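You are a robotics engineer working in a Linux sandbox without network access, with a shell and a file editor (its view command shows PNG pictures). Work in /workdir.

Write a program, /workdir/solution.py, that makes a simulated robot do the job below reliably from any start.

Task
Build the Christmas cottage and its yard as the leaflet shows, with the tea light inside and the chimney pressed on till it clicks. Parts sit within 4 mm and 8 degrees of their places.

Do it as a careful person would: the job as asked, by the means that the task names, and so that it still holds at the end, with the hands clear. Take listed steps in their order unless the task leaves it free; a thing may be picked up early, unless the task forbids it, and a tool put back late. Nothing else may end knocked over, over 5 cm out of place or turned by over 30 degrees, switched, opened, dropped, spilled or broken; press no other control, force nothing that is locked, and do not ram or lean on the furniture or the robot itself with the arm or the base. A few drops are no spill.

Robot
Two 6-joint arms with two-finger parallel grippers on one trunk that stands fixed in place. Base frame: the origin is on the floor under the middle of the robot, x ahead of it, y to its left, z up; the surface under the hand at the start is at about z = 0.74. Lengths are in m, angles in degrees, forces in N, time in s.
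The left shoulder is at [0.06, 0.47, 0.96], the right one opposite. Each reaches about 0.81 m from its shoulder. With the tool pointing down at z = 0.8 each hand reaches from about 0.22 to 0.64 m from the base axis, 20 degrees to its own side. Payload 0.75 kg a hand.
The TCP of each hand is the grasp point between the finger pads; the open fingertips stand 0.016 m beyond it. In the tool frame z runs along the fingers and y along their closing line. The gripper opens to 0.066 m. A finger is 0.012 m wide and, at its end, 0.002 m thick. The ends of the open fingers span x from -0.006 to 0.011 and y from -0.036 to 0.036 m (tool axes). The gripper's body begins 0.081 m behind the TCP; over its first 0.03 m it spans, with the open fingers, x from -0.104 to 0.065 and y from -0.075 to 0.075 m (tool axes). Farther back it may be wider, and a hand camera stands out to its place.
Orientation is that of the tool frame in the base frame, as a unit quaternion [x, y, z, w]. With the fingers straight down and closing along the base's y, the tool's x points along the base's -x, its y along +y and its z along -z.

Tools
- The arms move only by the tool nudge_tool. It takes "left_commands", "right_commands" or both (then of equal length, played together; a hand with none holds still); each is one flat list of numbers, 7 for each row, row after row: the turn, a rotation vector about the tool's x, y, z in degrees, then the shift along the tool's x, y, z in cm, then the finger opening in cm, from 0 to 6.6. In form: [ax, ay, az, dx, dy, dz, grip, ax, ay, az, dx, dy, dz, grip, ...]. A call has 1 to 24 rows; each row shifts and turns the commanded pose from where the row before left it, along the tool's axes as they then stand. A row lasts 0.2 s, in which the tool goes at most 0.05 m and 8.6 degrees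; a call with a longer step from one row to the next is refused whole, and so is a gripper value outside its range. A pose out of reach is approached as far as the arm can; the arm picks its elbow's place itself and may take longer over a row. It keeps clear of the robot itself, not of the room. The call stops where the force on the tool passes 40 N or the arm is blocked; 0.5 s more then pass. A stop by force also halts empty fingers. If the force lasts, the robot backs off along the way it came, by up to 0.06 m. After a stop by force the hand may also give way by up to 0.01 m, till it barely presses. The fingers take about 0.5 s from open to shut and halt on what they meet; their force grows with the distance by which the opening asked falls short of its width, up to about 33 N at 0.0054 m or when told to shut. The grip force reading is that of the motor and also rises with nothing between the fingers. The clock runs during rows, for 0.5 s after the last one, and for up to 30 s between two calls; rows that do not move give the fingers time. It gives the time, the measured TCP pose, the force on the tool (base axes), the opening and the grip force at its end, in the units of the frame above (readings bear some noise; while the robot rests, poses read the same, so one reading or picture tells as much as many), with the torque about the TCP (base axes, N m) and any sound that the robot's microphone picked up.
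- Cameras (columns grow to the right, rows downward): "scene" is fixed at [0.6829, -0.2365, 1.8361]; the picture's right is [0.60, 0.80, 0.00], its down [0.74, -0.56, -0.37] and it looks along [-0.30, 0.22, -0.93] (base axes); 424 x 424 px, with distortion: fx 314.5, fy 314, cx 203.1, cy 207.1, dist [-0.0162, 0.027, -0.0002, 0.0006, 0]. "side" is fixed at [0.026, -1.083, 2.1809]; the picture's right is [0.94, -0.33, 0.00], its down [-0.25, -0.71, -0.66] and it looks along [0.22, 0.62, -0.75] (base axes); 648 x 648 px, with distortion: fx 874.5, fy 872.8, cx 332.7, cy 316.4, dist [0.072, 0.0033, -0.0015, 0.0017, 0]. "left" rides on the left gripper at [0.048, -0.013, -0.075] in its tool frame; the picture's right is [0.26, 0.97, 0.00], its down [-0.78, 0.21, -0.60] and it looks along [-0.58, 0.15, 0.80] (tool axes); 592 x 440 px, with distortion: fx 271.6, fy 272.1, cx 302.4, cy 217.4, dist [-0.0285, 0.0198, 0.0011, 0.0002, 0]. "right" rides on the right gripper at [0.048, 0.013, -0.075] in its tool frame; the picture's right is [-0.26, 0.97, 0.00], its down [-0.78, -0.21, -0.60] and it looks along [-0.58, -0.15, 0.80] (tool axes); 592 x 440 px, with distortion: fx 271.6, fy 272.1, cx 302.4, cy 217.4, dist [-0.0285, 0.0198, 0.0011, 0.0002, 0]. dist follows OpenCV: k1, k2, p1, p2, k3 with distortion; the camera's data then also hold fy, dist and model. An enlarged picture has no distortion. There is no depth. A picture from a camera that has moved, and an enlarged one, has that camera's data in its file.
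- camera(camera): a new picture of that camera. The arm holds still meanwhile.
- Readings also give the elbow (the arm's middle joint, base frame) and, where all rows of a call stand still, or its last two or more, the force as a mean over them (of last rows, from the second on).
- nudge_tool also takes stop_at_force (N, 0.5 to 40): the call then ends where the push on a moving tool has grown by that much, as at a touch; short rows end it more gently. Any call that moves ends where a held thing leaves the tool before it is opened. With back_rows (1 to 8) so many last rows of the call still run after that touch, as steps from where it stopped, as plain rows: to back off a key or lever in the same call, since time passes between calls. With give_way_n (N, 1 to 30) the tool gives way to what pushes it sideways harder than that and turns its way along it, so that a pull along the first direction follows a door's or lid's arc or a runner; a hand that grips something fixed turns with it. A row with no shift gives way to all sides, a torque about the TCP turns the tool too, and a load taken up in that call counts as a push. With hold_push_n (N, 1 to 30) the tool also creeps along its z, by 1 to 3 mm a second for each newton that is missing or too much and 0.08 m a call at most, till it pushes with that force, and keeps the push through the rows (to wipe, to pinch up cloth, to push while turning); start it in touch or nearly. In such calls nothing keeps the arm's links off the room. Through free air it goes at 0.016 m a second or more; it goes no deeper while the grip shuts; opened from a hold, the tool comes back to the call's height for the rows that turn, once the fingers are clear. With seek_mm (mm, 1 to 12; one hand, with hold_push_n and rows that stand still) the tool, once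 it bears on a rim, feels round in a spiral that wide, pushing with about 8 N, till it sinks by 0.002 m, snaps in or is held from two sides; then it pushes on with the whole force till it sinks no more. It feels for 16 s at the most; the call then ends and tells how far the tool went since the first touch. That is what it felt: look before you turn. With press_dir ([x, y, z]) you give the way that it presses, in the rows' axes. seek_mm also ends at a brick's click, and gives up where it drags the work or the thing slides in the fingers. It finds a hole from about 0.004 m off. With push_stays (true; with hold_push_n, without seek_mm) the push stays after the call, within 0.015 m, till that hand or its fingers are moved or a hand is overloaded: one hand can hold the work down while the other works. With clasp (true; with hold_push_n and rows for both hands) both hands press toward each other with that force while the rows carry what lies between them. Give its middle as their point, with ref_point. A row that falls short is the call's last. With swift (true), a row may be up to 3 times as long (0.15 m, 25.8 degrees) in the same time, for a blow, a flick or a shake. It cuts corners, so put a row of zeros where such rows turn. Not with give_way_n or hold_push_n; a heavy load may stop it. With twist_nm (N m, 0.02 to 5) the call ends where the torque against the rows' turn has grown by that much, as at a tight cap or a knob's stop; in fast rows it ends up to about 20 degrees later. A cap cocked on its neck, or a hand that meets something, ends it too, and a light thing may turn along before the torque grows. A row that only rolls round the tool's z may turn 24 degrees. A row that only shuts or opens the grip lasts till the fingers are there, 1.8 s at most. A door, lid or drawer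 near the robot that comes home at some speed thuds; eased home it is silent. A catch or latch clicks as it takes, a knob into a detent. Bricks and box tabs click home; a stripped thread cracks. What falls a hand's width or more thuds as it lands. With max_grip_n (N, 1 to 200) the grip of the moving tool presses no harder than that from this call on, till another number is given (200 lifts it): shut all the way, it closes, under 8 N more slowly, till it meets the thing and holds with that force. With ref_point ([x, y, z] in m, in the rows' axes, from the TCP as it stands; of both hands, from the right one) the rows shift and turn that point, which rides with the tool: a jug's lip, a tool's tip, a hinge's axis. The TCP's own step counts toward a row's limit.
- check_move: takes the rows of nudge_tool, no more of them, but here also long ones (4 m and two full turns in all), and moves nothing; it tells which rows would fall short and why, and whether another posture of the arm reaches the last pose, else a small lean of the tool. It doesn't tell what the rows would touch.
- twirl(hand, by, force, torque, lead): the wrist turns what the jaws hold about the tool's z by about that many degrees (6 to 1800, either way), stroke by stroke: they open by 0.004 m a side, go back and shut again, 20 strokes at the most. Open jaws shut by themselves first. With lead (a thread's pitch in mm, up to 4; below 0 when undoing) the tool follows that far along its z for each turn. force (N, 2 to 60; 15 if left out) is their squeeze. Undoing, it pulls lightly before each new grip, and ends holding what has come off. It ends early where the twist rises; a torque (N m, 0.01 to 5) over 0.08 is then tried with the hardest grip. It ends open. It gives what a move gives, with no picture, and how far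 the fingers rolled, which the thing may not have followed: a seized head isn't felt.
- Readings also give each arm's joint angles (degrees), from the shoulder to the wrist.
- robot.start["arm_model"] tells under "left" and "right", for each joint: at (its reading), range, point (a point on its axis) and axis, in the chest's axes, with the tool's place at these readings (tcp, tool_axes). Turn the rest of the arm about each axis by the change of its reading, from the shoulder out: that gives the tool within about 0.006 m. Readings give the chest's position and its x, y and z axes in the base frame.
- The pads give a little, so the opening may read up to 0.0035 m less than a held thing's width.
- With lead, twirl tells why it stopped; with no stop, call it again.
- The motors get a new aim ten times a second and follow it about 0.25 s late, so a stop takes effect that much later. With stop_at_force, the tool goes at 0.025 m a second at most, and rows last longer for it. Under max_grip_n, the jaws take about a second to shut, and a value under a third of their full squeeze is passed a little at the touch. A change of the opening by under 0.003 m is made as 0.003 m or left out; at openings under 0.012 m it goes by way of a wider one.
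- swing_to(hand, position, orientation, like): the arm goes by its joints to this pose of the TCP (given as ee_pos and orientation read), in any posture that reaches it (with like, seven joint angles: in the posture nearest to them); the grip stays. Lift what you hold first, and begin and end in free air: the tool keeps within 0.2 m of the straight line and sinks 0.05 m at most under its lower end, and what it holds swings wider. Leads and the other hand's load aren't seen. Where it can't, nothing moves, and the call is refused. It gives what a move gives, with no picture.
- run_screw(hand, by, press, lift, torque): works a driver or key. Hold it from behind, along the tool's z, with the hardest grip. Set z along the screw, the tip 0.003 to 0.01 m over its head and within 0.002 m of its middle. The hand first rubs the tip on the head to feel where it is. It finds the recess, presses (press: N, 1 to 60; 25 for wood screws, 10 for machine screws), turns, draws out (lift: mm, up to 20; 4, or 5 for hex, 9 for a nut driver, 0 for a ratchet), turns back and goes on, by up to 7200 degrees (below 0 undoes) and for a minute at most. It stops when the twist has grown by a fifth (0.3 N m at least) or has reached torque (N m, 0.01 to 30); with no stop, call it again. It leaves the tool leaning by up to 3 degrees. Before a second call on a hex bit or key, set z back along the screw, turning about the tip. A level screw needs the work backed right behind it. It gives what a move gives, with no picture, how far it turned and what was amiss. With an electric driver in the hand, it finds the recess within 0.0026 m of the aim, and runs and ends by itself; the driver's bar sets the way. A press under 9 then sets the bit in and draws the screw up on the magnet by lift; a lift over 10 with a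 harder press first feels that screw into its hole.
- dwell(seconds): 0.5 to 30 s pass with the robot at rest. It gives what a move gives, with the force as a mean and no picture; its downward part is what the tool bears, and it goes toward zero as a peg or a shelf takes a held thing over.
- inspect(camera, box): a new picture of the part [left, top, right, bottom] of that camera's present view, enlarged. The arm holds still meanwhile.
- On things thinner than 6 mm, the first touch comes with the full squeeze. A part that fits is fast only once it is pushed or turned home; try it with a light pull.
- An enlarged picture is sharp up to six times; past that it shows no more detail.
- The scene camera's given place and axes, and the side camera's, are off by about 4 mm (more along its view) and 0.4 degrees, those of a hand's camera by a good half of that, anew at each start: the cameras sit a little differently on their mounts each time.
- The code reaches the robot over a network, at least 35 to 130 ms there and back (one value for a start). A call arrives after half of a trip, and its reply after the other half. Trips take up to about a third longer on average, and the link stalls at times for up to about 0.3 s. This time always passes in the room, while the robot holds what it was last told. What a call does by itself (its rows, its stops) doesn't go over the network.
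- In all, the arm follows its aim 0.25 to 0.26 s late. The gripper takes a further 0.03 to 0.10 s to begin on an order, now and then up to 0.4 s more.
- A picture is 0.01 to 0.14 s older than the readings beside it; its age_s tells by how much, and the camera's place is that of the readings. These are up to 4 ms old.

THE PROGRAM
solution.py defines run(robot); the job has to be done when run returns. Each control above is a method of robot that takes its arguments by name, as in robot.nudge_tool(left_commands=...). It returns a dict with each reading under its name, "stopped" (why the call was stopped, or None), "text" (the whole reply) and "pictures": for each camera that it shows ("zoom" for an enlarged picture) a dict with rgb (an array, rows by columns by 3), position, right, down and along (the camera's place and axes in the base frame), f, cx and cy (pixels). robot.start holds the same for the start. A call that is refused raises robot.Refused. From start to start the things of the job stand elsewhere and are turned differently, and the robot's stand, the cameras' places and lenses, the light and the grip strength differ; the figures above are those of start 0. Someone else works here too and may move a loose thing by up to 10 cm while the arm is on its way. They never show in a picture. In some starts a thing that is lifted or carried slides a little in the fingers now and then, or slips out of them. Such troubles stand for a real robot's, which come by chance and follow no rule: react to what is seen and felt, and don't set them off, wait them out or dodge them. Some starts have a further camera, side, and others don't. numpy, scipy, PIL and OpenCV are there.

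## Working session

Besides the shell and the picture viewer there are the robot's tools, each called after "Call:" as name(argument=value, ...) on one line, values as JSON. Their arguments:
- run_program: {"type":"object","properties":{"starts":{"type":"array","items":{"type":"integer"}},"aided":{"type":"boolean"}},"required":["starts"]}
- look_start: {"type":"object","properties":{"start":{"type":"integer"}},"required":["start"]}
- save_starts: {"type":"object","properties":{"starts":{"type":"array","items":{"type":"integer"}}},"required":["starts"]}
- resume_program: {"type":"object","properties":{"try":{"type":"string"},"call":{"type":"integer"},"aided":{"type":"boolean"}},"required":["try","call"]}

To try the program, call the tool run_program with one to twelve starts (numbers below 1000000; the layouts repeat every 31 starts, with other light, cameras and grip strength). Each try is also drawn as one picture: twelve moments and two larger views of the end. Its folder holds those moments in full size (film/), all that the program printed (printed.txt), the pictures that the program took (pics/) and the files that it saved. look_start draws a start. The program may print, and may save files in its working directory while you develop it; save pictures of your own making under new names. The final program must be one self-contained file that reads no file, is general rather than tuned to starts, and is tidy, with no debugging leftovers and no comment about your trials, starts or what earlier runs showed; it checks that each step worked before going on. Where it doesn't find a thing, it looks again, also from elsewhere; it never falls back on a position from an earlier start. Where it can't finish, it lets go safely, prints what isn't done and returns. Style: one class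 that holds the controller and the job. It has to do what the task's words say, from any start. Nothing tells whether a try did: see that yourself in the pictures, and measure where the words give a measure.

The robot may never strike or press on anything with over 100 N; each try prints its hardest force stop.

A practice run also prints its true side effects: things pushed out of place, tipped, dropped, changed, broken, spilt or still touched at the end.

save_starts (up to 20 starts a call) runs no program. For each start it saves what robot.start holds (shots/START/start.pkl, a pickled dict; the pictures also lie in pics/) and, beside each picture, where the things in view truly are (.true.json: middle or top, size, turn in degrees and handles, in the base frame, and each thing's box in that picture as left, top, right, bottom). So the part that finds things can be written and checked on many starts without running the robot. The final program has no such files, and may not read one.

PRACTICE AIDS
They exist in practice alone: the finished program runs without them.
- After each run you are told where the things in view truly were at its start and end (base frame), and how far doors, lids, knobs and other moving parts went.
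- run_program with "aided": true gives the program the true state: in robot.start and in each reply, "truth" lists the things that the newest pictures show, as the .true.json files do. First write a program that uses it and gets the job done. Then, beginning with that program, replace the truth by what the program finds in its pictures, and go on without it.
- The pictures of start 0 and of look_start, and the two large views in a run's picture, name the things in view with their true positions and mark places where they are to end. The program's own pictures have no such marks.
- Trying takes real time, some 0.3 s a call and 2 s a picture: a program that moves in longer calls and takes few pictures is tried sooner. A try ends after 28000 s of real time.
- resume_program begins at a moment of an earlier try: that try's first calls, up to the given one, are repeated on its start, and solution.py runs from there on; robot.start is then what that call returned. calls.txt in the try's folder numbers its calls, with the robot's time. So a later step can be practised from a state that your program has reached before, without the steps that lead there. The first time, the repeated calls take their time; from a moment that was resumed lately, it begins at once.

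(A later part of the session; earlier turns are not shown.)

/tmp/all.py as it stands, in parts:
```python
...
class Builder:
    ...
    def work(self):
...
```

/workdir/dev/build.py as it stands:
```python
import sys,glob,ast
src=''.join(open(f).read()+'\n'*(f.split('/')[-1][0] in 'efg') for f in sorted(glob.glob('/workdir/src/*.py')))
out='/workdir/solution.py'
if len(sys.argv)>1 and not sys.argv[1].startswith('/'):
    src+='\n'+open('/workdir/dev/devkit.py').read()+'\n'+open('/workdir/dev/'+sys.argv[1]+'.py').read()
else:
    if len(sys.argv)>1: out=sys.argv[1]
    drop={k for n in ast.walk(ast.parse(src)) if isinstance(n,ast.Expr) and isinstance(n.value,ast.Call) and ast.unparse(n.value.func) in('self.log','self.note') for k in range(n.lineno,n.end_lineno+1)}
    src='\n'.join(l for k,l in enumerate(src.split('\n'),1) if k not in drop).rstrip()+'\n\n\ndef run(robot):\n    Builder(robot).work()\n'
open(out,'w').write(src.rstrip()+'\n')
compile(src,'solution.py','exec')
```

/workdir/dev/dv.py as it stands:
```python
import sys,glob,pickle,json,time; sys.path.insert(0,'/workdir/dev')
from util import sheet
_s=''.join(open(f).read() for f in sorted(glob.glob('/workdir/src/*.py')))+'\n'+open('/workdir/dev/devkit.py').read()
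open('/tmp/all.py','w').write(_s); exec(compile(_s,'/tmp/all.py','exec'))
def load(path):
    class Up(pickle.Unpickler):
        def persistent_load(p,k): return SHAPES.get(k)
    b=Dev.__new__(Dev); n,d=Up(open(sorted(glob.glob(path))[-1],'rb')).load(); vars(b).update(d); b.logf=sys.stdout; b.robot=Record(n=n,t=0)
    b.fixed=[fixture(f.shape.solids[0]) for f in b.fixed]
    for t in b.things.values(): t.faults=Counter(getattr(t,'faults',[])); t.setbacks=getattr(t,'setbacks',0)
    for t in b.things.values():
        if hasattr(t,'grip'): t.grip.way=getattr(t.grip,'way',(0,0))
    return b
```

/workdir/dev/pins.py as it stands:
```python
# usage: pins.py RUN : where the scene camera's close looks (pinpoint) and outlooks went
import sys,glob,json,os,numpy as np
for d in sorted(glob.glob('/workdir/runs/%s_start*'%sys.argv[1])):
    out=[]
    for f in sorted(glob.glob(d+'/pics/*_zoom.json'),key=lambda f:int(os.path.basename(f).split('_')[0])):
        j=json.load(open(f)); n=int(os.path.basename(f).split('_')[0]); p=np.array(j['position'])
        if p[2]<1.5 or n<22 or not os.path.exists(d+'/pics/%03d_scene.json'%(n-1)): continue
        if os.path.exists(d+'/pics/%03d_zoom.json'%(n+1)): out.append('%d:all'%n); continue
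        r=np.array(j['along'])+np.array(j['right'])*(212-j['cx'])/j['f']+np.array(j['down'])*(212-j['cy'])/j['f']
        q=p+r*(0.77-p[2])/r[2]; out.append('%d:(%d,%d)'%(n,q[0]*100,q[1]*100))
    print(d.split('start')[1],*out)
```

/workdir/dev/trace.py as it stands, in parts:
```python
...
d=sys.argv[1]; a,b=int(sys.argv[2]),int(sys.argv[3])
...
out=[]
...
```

```bash
cd /workdir; export OMP_NUM_THREADS=1; cmp solution.py bak/final_069.py && echo same; dev/wide 069; dev/ends 069 1 >/dev/null; python dev/pins.py 069; for d in runs/069_*; do echo -n "$d $(grep -c swing $d/calls.txt); "; done; cat dev/meas.py; cat dev/wide
```

```text
same
198 30:(61,-13) 41:(38,-45) 52:(74,-31) 61:(62,-20) 73:(47,-22) 678:(57,35)
199 30:(57,-19) 39:(62,-25) 50:(46,-42) 60:(54,-24) 71:(42,-17) 514:(57,31) 526:(57,31)
202 30:(57,-39) 40:(56,-51) 51:(49,-46) 63:(51,-30) 72:(50,-24) 82:(48,23)
203 30:(59,-17) 39:(66,-38) 48:(63,-24) 60:(39,-13) 71:(34,-24) 485:(54,32)
204 30:(54,-24) 40:(55,-32) 49:(70,-40) 60:(32,-22) 74:(56,-43) 505:(56,34)
205 30:(71,-24) 39:(70,-29) 46:all 60:(33,-35) 71:(71,-29) 80:(62,-44) 91:(31,-28) 534:(56,28)
206 30:(69,-25) 42:(37,-24) 53:(68,-17) 65:(39,-14) 76:(57,-34) 85:all 518:(57,33)
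207 31:(59,-36) 41:(57,-43) 52:(51,-52) 64:(41,-23) 78:(53,-26) 517:(57,26)
208 30:(66,-22) 41:(32,-31) 54:(63,-52) 65:(59,-33) 74:(53,-13) 109:(43,-48) 539:(60,28)
209 30:(53,-20) 39:(56,-28) 50:(61,-50) 62:(37,-21) 75:(49,-38) 276:(37,-21) 507:(55,30)
210 30:(60,-20) 39:(59,-28) 50:(60,-44) 61:(37,-26) 73:(43,-26) 83:(49,24)
222 30:(58,-11) 41:(56,-30) 52:(62,-31) 63:(28,-37) 75:(41,-26) 110:(44,-49) 575:(55,28)
runs/069_start198 2; runs/069_start199 2; runs/069_start202 2; runs/069_start203 2; runs/069_start204 2; runs/069_start205 2; runs/069_start206 2; runs/069_start207 2; runs/069_start208 2; runs/069_start209 2; runs/069_start210 2; runs/069_start222 2; # usage: feed lines "start bx by byaw name x y ..." ; prints each part's offset from its place in mm
import sys,numpy as np
from dv import YARD_HOLES
P={'roof':[(0,35)],'tea':[(0,35)],'door':[(0,-2)],'win':[(0,72)],'gable':[(53,35),(-53,35)],'fence':[(58,-86),(-58,-86)],'green':[YARD_HOLES['green tree']],'pink':[YARD_HOLES['pink tree']],'red':[YARD_HOLES['red tree']]}
for l in sys.stdin:
    w=l.split()
    if not w: continue
    b=np.array(w[1:3],float); a=np.radians(float(w[3])); R=np.array([[np.cos(a),-np.sin(a)],[np.sin(a),np.cos(a)]])
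    print(w[0],' '.join('%s %.1f'%(w[k],np.linalg.norm((np.array(w[k+1:k+3],float)-b)@R-P[w[k]],axis=1).min()) for k in range(4,len(w),3)))
#!/usr/bin/env python3
# usage: wide RUN: the last wide picture of the left hand in each try, upright
import sys,glob,cv2,numpy as np
ims=[]
for d in sorted(glob.glob('/workdir/runs/%s_start*'%sys.argv[1]),key=lambda d:int(d.split('start')[1])):
    f=max(glob.glob(d+'/pics/*_left.png'),key=lambda f:int(f.split('/')[-1].split('_')[0]))
    im=np.ascontiguousarray(cv2.imread(f)[130:440,150:490][::-1,::-1]); cv2.putText(im,d.split('start')[1],(4,18),0,.6,(0,255,255),2); ims.append(im)
ims+=[0*ims[0]]*(-len(ims)%4)
cv2.imwrite('/workdir/v/wide.png',np.vstack([np.hstack(ims[i:i+4]) for i in range(0,len(ims),4)]))
```

View /workdir/v/ends1.png

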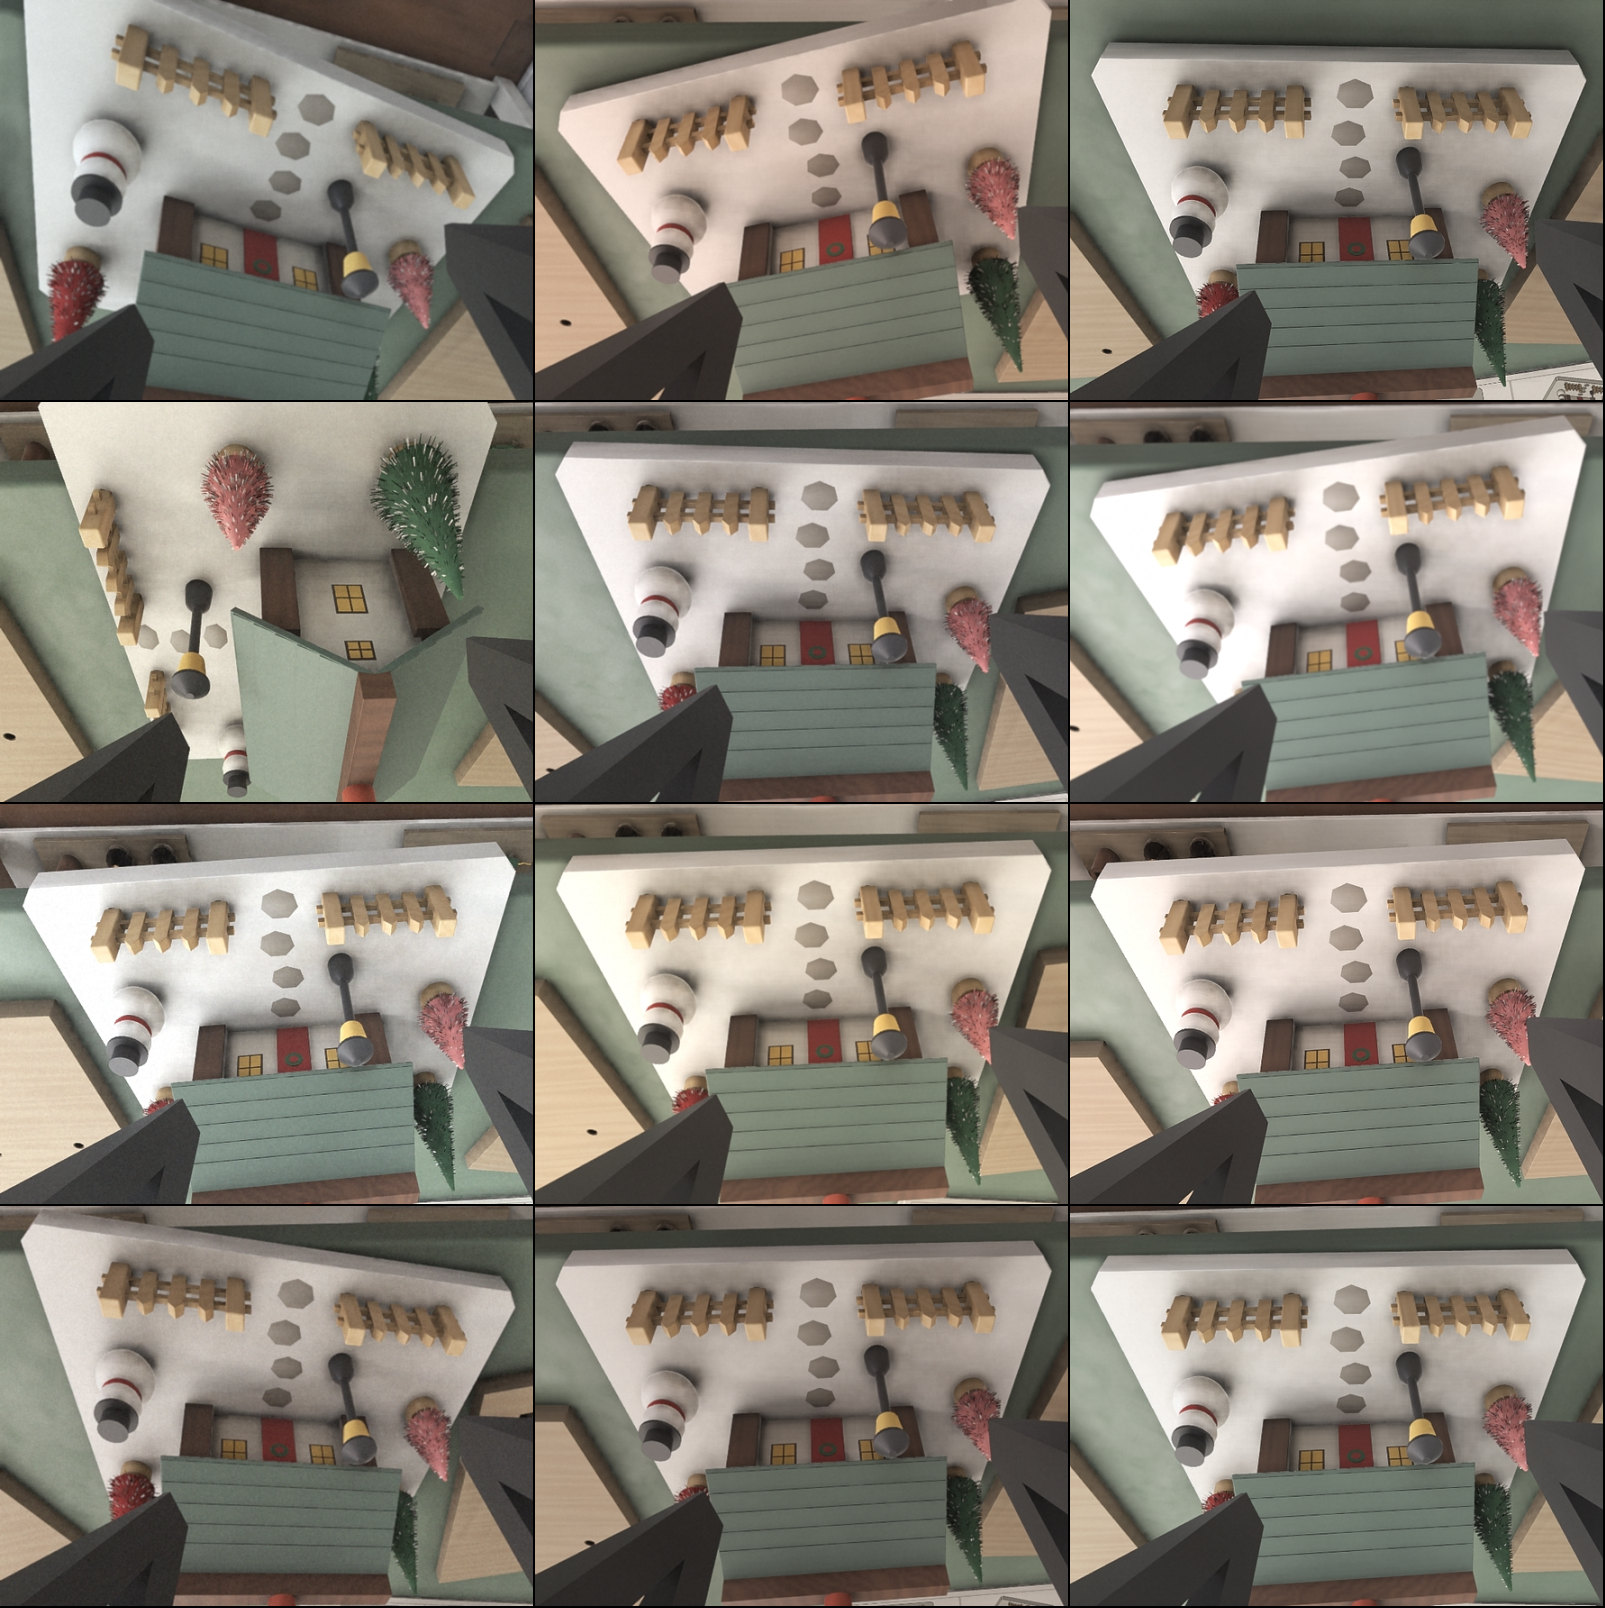

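View /workdir/v/wide.png

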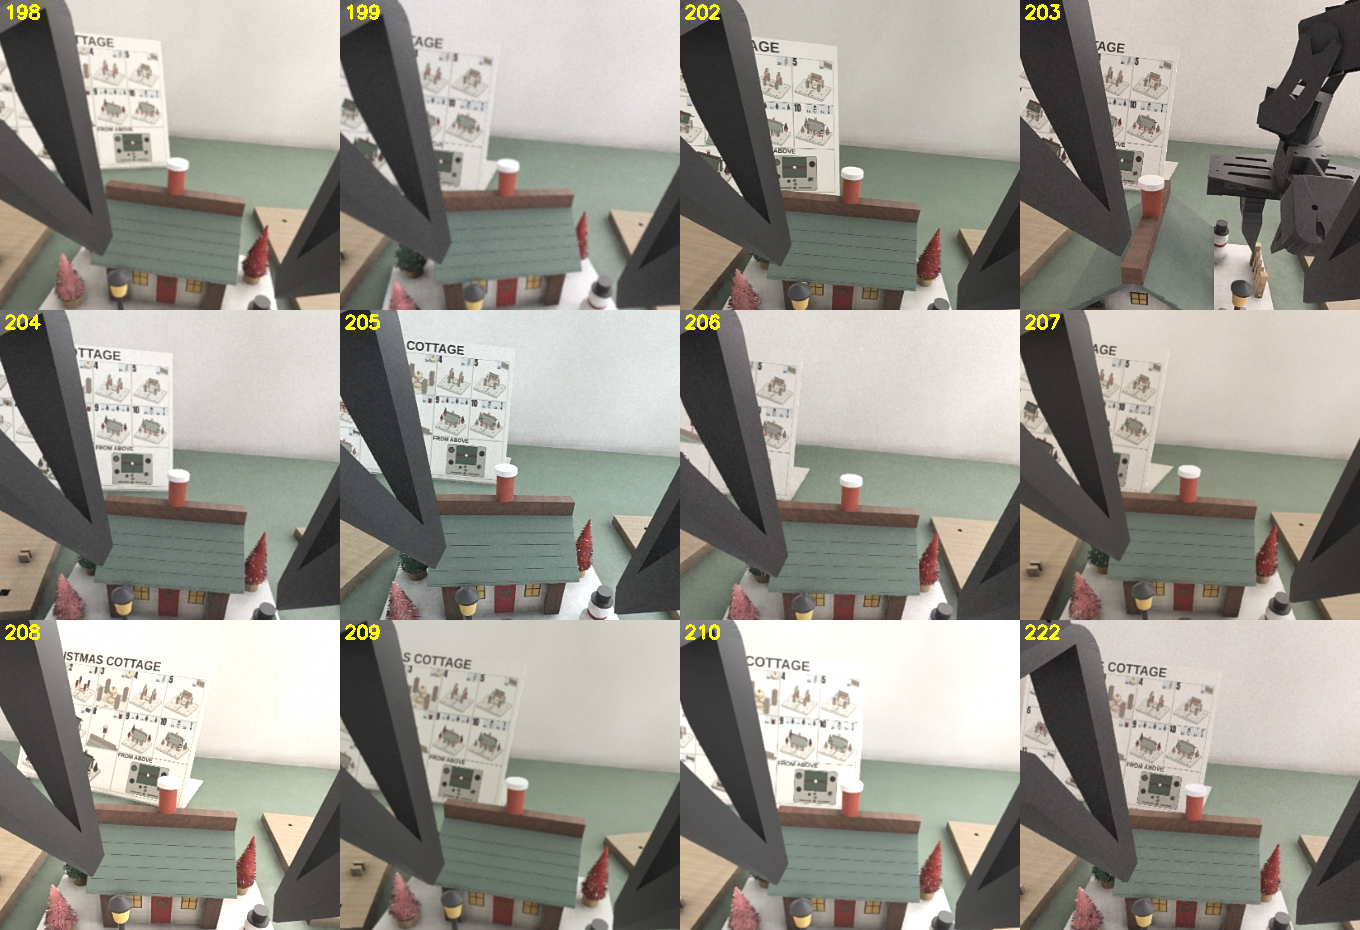

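```bash
cd /workdir/dev; export OMP_NUM_THREADS=1; python meas.py <<'E'
198 405 72 -97 roof 440 69 tea 441 67 door 404 71 win 477 62 gable 433 14 gable 447 120 fence 313 25 fence 328 140 green 480 166 pink 399 173 red 447 -37
199 369 37 -78.4 roof 405 43 tea 404 44 door 367 36 win 440 51 gable 415 -8 gable 394 98 fence 297 -36 fence 273 77 green 409 150 pink 330 131 red 444 -53
202 369 40 -91.4 roof 404 41 tea 404 40 door 367 41 gable 402 -14 gable 405 92 fence 281 -15 fence 285 100 green 434 142 pink 352 141 red 422 -64
203 410 36 -2.6 roof 411 71 tea 411 72 door 409 34 win 413 108 gable 464 69 gable 358 74 fence 464 -52 fence 348 -47 green 309 103 pink 309 21 red 515 87
204 371 46 -92 roof 407 44 tea 406 45 door 370 46 win 443 43 gable 405 -8 gable 409 98 fence 283 -8 fence 287 107 green 437 147 pink 355 147 red 422 -59
205 365 35 -84 roof 400 39 tea 400 40 door 363 34 win 437 43 gable 405 -14 gable 394 91 fence 286 -33 fence 273 83 green 416 144 pink 334 132 red 431 -61
206 398 37 -88 roof 434 39 tea 434 38 door 396 37 win 471 40 gable 436 -16 gable 431 91 fence 315 -24 fence 310 91 green 457 142 pink 375 136 red 457 -64
207 368 17 -89 roof 403 20 tea 403 19 door 366 18 win 440 19 gable 403 -36 gable 403 71 fence 283 -42 fence 281 74 green 428 121 pink 346 117 red 425 -85
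208 399 37 -88.6 roof 433 38 tea 434 38 door 397 38 win 470 39 gable 435 -16 gable 432 91 fence 315 -23 fence 311 93 green 458 142 pink 376 136 red 457 -64
209 371 23 -98.6 roof 406 18 tea 406 18 door 370 22 win 442 11 gable 398 -35 gable 414 70 fence 277 -22 fence 295 93 green 448 115 pink 366 125 red 411 -87
210 371 41 -90 roof 406 43 tea 406 42 door 369 42 win 443 42 gable 406 -12 gable 406 95 fence 285 -16 fence 285 100 green 433 144 pink 351 141 red 425 -61
222 373 38 -91 roof 408 36 tea 408 37 door 372 37 win 445 36 gable 408 -16 gable 409 91 fence 286 -18 fence 288 98 green 437 140 pink 355 138 red 427 -66
E
cd ..; cat dev/trace.py; python - <<'E'
import glob,cv2,numpy as np
def sheet(d,lo,hi,n):
    fs=[f for f in sorted(glob.glob(d+'/pics/*_zoom.png'),key=lambda f:int(f.split('/')[-1].split('_')[0])) if lo<=int(f.split('/')[-1].split('_')[0])<=hi]
    fs=[fs[i] for i in np.linspace(0,len(fs)-1,n).round().astype(int)]; out=[]
    for f in fs:
        im=cv2.resize(cv2.imread(f),(200,150)); cv2.putText(im,d[-3:]+':'+f.split('/')[-1].split('_')[0],(2,14),0,.5,(0,255,255),1); out.append(im)
    return out
ims=sheet('runs/069_start202',405,500,16)+sheet('runs/069_start198',130,680,48)+sheet('runs/069_start199',500,545,8)+sheet('runs/069_start209',255,300,8)
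cv2.imwrite('v/a.png',np.vstack([np.hstack(ims[i:i+8]) for i in range(0,len(ims),8)]))
E
```

```text
198 roof 1.3 tea 1.5 door 1.6 win 1.3 gable 1.2 gable 0.9 fence 0.4 fence 1.3 green 1.1 pink 1.8 red 0.1
199 roof 2.0 tea 0.7 door 0.6 win 0.7 gable 1.1 gable 2.5 fence 1.3 fence 0.5 green 0.4 pink 0.7 red 0.4
202 roof 1.9 tea 0.9 door 1.0 gable 0.7 gable 0.3 fence 1.1 fence 0.6 green 0.7 pink 0.8 red 0.6
203 roof 0.6 tea 1.2 door 0.9 win 0.3 gable 0.7 gable 0.9 fence 0.5 fence 0.3 green 1.0 pink 0.5 red 0.8
204 roof 1.3 tea 0.2 door 1.0 win 0.5 gable 0.9 gable 1.2 fence 1.0 fence 0.1 green 0.5 pink 0.6 red 0.4
205 roof 0.4 tea 1.4 door 0.8 win 0.6 gable 0.4 gable 0.5 fence 1.4 fence 0.8 green 0.1 pink 0.7 red 0.9
206 roof 1.3 tea 1.0 door 0.1 win 1.2 gable 1.7 gable 0.2 fence 0.9 fence 1.0 green 0.6 pink 0.5 red 0.4
207 roof 2.4 tea 1.4 door 1.0 win 0.7 gable 1.1 gable 1.0 fence 0.5 fence 0.5 green 0.2 pink 0.4 red 0.2
208 roof 1.0 tea 0.1 door 1.0 win 1.0 gable 0.9 gable 0.7 fence 0.6 fence 0.6 green 0.7 pink 0.7 red 0.8
209 roof 0.5 tea 0.5 door 1.6 win 1.2 gable 0.5 gable 0.5 fence 0.6 fence 0.4 green 0.6 pink 0.2 red 1.0
210 roof 2.0 tea 1.0 door 1.0 win 1.0 gable 0.0 gable 1.0 fence 1.0 fence 1.0 green 0.0 pink 0.0 red 1.4
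222 roof 1.4 tea 0.4 door 1.4 win 0.7 gable 1.0 gable 0.6 fence 0.5 fence 0.5 green 0.2 pink 0.4 red 0.8
# usage: trace.py DIR FROM TO : where the hand cameras' pictures were aimed
import sys,glob,json,os,numpy as np
d=sys.argv[1]; a,b=int(sys.argv[2]),int(sys.argv[3])
T={int(l.split()[0]):l.split()[1] for l in open(d+'/calls.txt') if l.split()[0].isdigit()}
out=[]
for f in sorted(glob.glob(d+'/pics/*.json'),key=lambda f:int(os.path.basename(f).split('_')[0])):
    n=int(os.path.basename(f).split('_')[0]); k=os.path.basename(f).split('_')[1].split('.')[0]
    if not a<=n<=b or 'true' in f: continue
    j=json.load(open(f)); p=np.array(j['position'])
    out.append('%d%s(%d,%d,%d)'%(n,k[0],*(p*100)))
print(*out)
```

View /workdir/v/a.png

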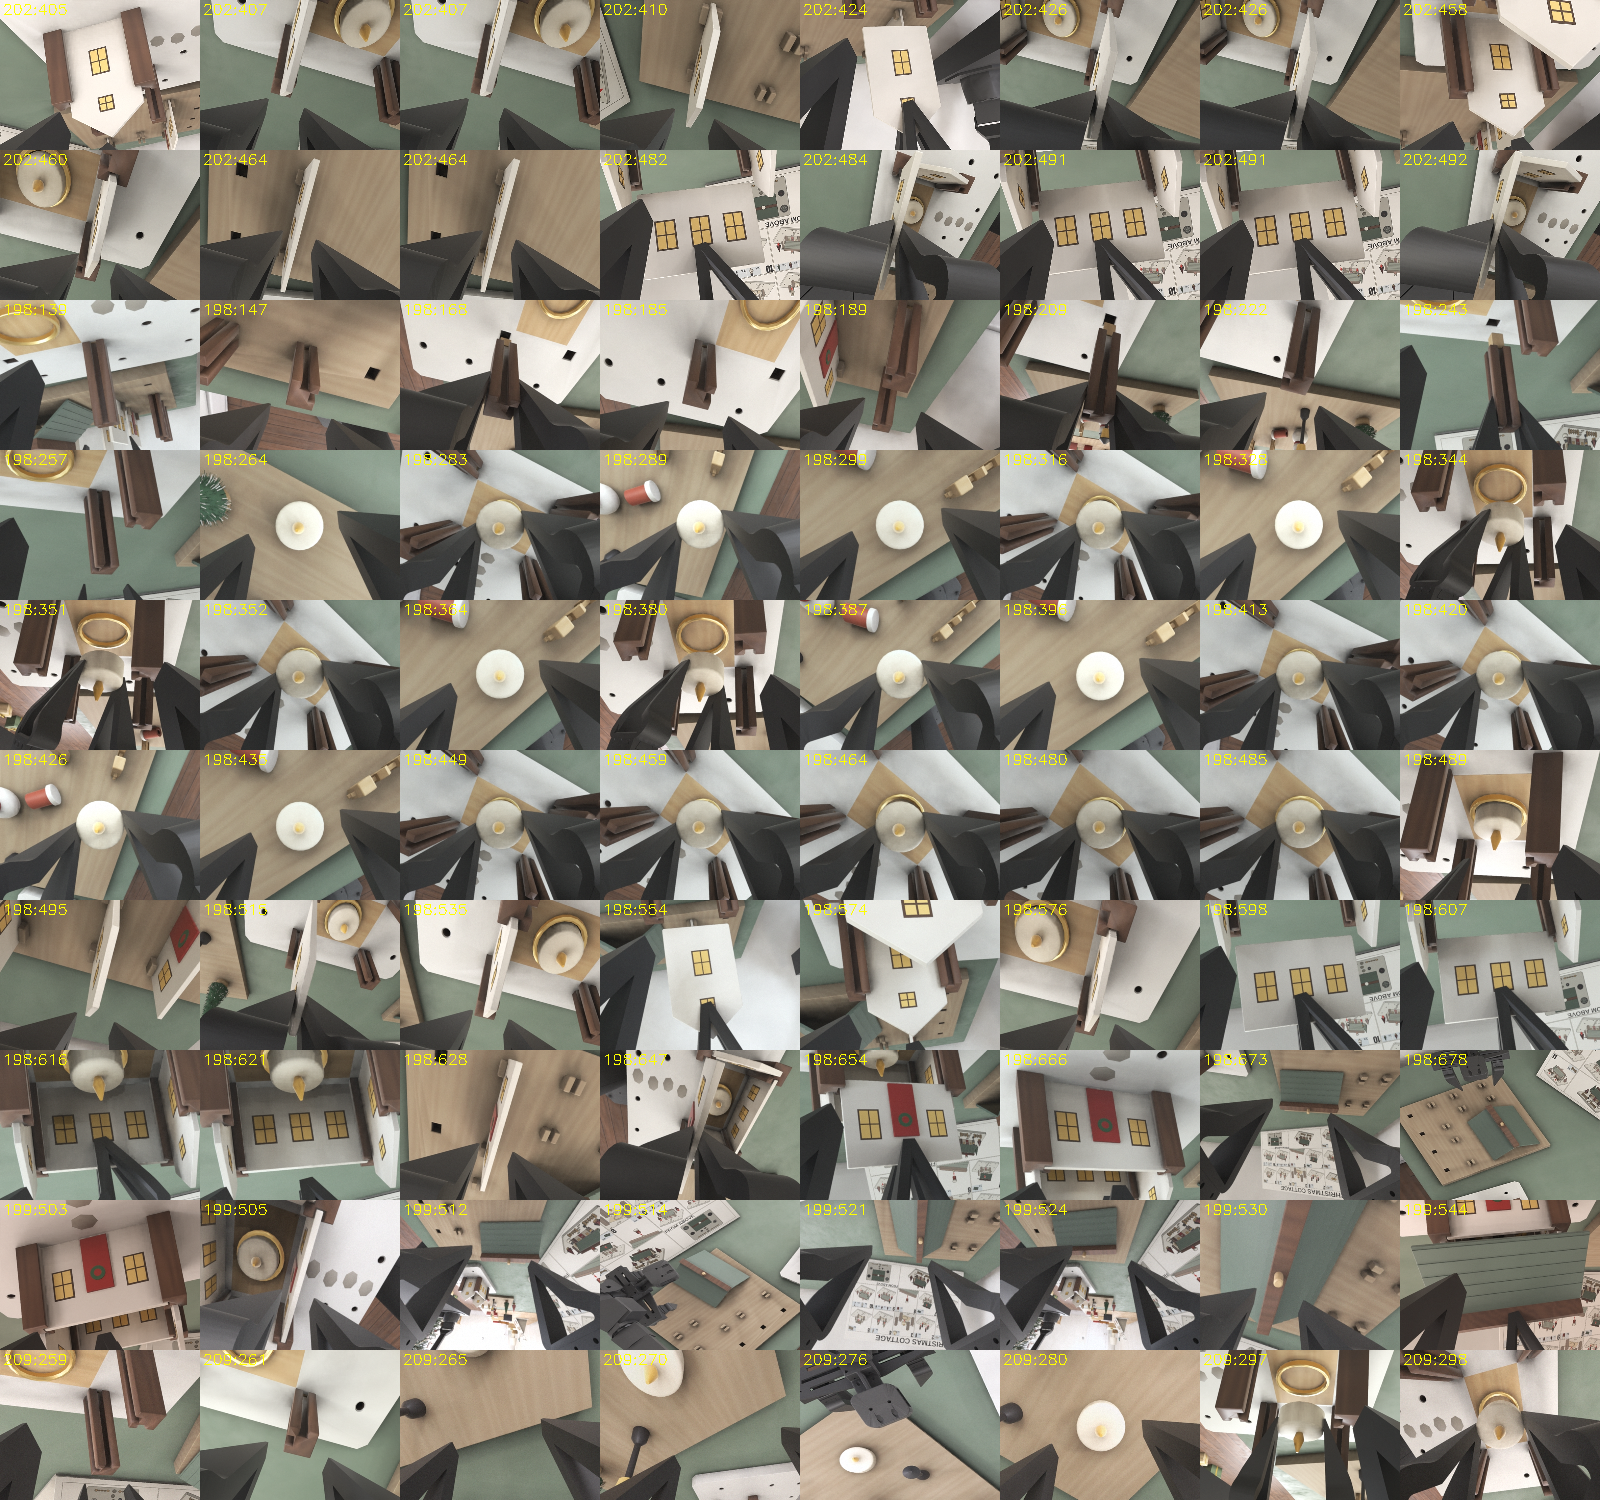

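```bash
cd /workdir; grep -n "^TRIES\|_COST =" src/*.py; P=runs/069_start202/pics; dev/show v/a.png 4 260 $(ls $P/*_zoom.png | awk -F/ '{split($4,a,"_"); if (a[1]>=497 && a[1]<=548) print}' | head -16); cat > dev/exp27.py <<'E'
CAP=380
def body(b): b.work()
E
python dev/build.py exp27
```

```text
src/d_control.py:24:HANDOVER_COST, STOPOVER_COST, MAKESHIFT_COST, CONE_COST = 5, 5, 5, 3
src/d_control.py:27:TRIES = 7
```

View /workdir/v/a.png

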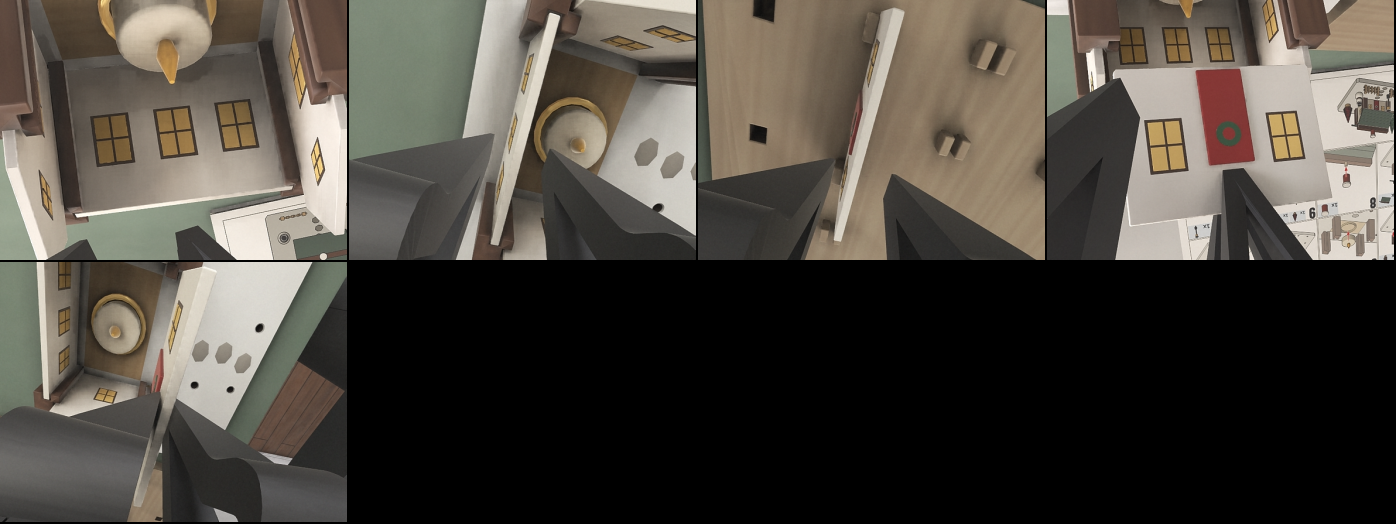

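Call:
run_program(starts=[198], aided=true)

```text
start 198: the program ran to its end; ended at 779 s after 380 calls; force stops 0; side effects: cottage gable0 is still touched; picture: runs/070_start198/film.png
truly, at the start (base frame, m): snowy yard base middle [0.548, 0.099, 0.752], turned -95.0 degrees; grooved corner post middle [0.396, 0.493, 0.785], turned -91.0 degrees; grooved corner post middle [0.395, 0.427, 0.785], turned -91.0 degrees; grooved corner post middle [0.395, 0.361, 0.785], turned -91.0 degrees; grooved corner post middle [0.394, 0.295, 0.785], turned -91.0 degrees; door wall middle [0.456, 0.458, 0.793], turned -91.0 degrees; window wall middle [0.454, 0.328, 0.793], turned -91.0 degrees; gable wall middle [0.516, 0.477, 0.812], turned -91.0 degrees; gable wall middle [0.591, 0.476, 0.812], turned -91.0 degrees; battery tea light middle [0.611, -0.206, 0.776], turned 141.0 degrees; cottage roof middle [0.564, 0.339, 0.794], turned -91.0 degrees; picket fence middle [0.398, -0.299, 0.77], turned -90.0 degrees; picket fence middle [0.453, -0.298, 0.77], turned -90.0 degrees; green brush tree middle [0.597, -0.132, 0.804], turned -90.0 degrees; pink brush tree middle [0.379, -0.456, 0.753], turned 30.0 degrees; red brush tree middle [0.741, -0.31, 0.754], turned 5.0 degrees
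truly, at the end (base frame, m): snowy yard base middle [0.41, 0.07, 0.752], turned -96.0 degrees; grooved corner post middle [0.488, 0.115, 0.787], turned 174.0 degrees; grooved corner post middle [0.476, 0.009, 0.787], turned 84.0 degrees; grooved corner post middle [0.402, 0.018, 0.788], turned -7.0 degrees; grooved corner post middle [0.414, 0.123, 0.787], turned -96.0 degrees; door wall middle [0.456, 0.458, 0.793], turned -91.0 degrees; window wall middle [0.455, 0.328, 0.793], turned -91.0 degrees; gable wall middle [0.477, 0.072, 0.954], turned -173.0 degrees; gable wall middle [0.591, 0.476, 0.812], turned -91.0 degrees; battery tea light middle [0.446, 0.066, 0.778], turned 7.0 degrees; cottage roof middle [0.565, 0.339, 0.794], turned -91.0 degrees; picket fence middle [0.398, -0.299, 0.77], turned -90.0 degrees; picket fence middle [0.453, -0.298, 0.77], turned -90.0 degrees; green brush tree middle [0.597, -0.132, 0.804], turned -90.0 degrees; pink brush tree middle [0.379, -0.456, 0.753], turned 30.0 degrees; red brush tree middle [0.741, -0.31, 0.754], turned 5.0 degrees
EXC
```

```bash
cd /workdir; cp bak/final_069.py solution.py; grep -v "see#" runs/070_start198/log.txt | sed -n '/===== tea light/,$p' | cut -c1-190 | head -50; grep drag runs/070_start198/log.txt
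```

```text
[224 386s] ===== tea light 388s real
[224 386s] PLAN tea light 2.3s start right -20/r0 0.08 end right -20/r0 2.85  [446.  66. 760.] = 4.6
[234 411s] closed tea light 36.40 38.00 [ 0.71 -0.   -0.16 -0.    0.02  0.  ]
[236 414s] PLAN tea light 0.1s start right -19/r0 0.00 end right -19/r0 2.63  [446.  67. 760.] = 4.3
[247 447s]   seek#75 tea light 0.70>0.79 -> [ 0.14  0.77  0.96  3.27 -0.26  0.05]
[247 447s] TROUBLE the tea light sits badly in the fingers
[248 451s]   doubt
[248 451s] PLAN tea light 15.2s start right -16/r0 0.00 end right -16/r0 0.05 STOP [ 400. -220.  758.] = 10.2
[252 474s]   seek#79 tea light 0.79>0.82
[258 482s] PLAN tea light 18.2s start right -20/r0 0.09 end right -20/r0 2.92  [446.  66. 760.] = 7.2
[265 508s] closed tea light 36.70 38.00 [ 0.03  0.    0.62 -0.    0.12  0.  ]
[267 511s] PLAN tea light 0.0s start right -19/r0 0.00 end right -19/r0 2.36  [446.  65. 760.] = 6.6
[277 540s]   seek#84 tea light 0.64>0.80 -> [ 0.7   1.13  1.58  4.97 -1.88 -0.06]
[277 540s] TROUBLE the tea light sits badly in the fingers
[278 545s]   doubt
[278 545s] PLAN tea light 0.0s start right -17/r0 0.00 end right -17/r0 3.87  [446.  66. 760.] = 8.1
[284 548s]   seek#89 tea light 0.77>0.78
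[284 548s] TROUBLE the tea light sits badly in the fingers
[285 552s]   doubt
[285 552s] PLAN tea light 15.5s start right -16/r0 0.00 end right -16/r0 0.05 STOP [ 400. -220.  758.] = 10.6
[289 576s]   seek#91 tea light 0.80>0.82
[295 583s] PLAN tea light 24.8s start right -20/r0 0.14 end right -20/r0 2.77  [445.  67. 760.] = 12.1
[302 615s] closed tea light 36.70 38.00 [-0.33  0.    0.25 -0.   -0.07 -0.  ]
[304 618s] PLAN tea light 0.0s start right -20/r0 0.00 end right -20/r0 2.33  [445.  67. 760.] = 11.5
[311 628s]   seek#96 tea light 0.72>0.85 -> [ 0.53  1.12  1.1   4.82 -1.35  0.06]
[311 628s] TROUBLE the tea light sits badly in the fingers
[312 633s]   doubt
[312 633s] PLAN tea light 10.6s start right -15/r0 0.00 end right -15/r0 0.64 STOP [380.  80. 760.] = 8.4
[319 670s]   seek#100 tea light 0.77>0.81
[325 678s] PLAN tea light 2.9s start left 0/r0 0.11 end left 0/r0 0.42  [445.  67. 760.] = 1.4
[337 709s] closed tea light 36.70 38.00 [ 0.08 -0.    0.46  0.   -0.02 -0.  ]
[339 712s] PLAN tea light 0.2s start left 0/r0 0.00 end left 0/r0 0.03  [445.  67. 760.] = 0.9
[347 729s]   seek#105 tea light 0.71>0.75
[352 733s]   seek#108 tea light 0.86>0.86
[354 737s] hover [ 1.    1.05  7.   -0.18 -0.17 -0.19]
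[355 738s] touch [ 1.43  0.13  3.4  -0.   -0.03 -0.18]
[356 740s] press [ 0.58  0.2   0.7   0.18  0.11 -0.19] 4
[357 741s] lower -2.00 [ 0.91 -0.48  0.3  -0.01 -0.03  0.13]
[359 741s] lowered [ 1.26  0.03  0.22  0.4  -0.16  0.15]
[365 745s] RESULT tea light [ 0.91 -0.45 -0.36 -0.9  -0.02  0.37]
[365 745s] ===== gable 1 810s real
[365 745s] PLAN gable 1 0.1s start left 20/r0 0.06 end left 20/r0 0.15  [439.  15. 760.] = 0.2
[377 771s] closed gable 1 2.90 4.00 [-1.03  0.    0.34 -0.   -0.2  -0.  ]
[379 774s] PLAN gable 1 0.0s start left 19/r0 0.00 end left 19/r0 0.14  [439.  15. 760.] = 0.2
[381 779s] GAVE UP ['gable 1', 'gable 2', 'window wall', 'door wall', 'roof', 'chimney', 'green tree', 'pink tree', 'red tree', 'snowman', 'lamp', 'fence 1', 'fence 2']
[381 779s] ASIDE gable 1
[381 779s] PLAN gable 1 4.2s start left 19/r0 0.00 end right 90/r1 0.00 meet 90/r1 1.9 [ 480. -386.  775.] = 7.4
Traceback (most recent call last):
  File "solution.py", line 2586, in work
    self.assemble()
[63 132s] drag base [548.89  97.66 760.16] [-134.92  -27.66    0.  ]
[75 161s] drag base [479.21  80.86 760.11] [-64.63 -10.86   0.  ]
```

```bash
cd /workdir; cmp solution.py runs/069_start222/solution.py && echo "identical to the tested file"; grep -nE "open\(|pickle|imwrite|imread|truth|self\.log|print\(" solution.py; grep -nE "^(class|import|from) " solution.py; tail -5 solution.py
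```

```text
identical to the tested file
2561:            print(f"Stopped: {trouble}.")
2565:            print(f"Not in place: {', '.join(missing)}." if missing else "The cottage and its yard are built.")
2:from collections import Counter
3:from contextlib import contextmanager, suppress
4:from itertools import accumulate, compress, islice, pairwise, product
5:from types import SimpleNamespace as Record
7:import cv2
8:import numpy as np
9:from scipy import linalg, ndimage
10:from scipy.spatial import ConvexHull
11:from scipy.spatial.transform import Rotation
959:class Trouble(Exception):
963:class NoWay(Trouble):
967:class Builder:
            print(f"Not in place: {', '.join(missing)}." if missing else "The cottage and its yard are built.")


def run(robot):
    Builder(robot).work()
```

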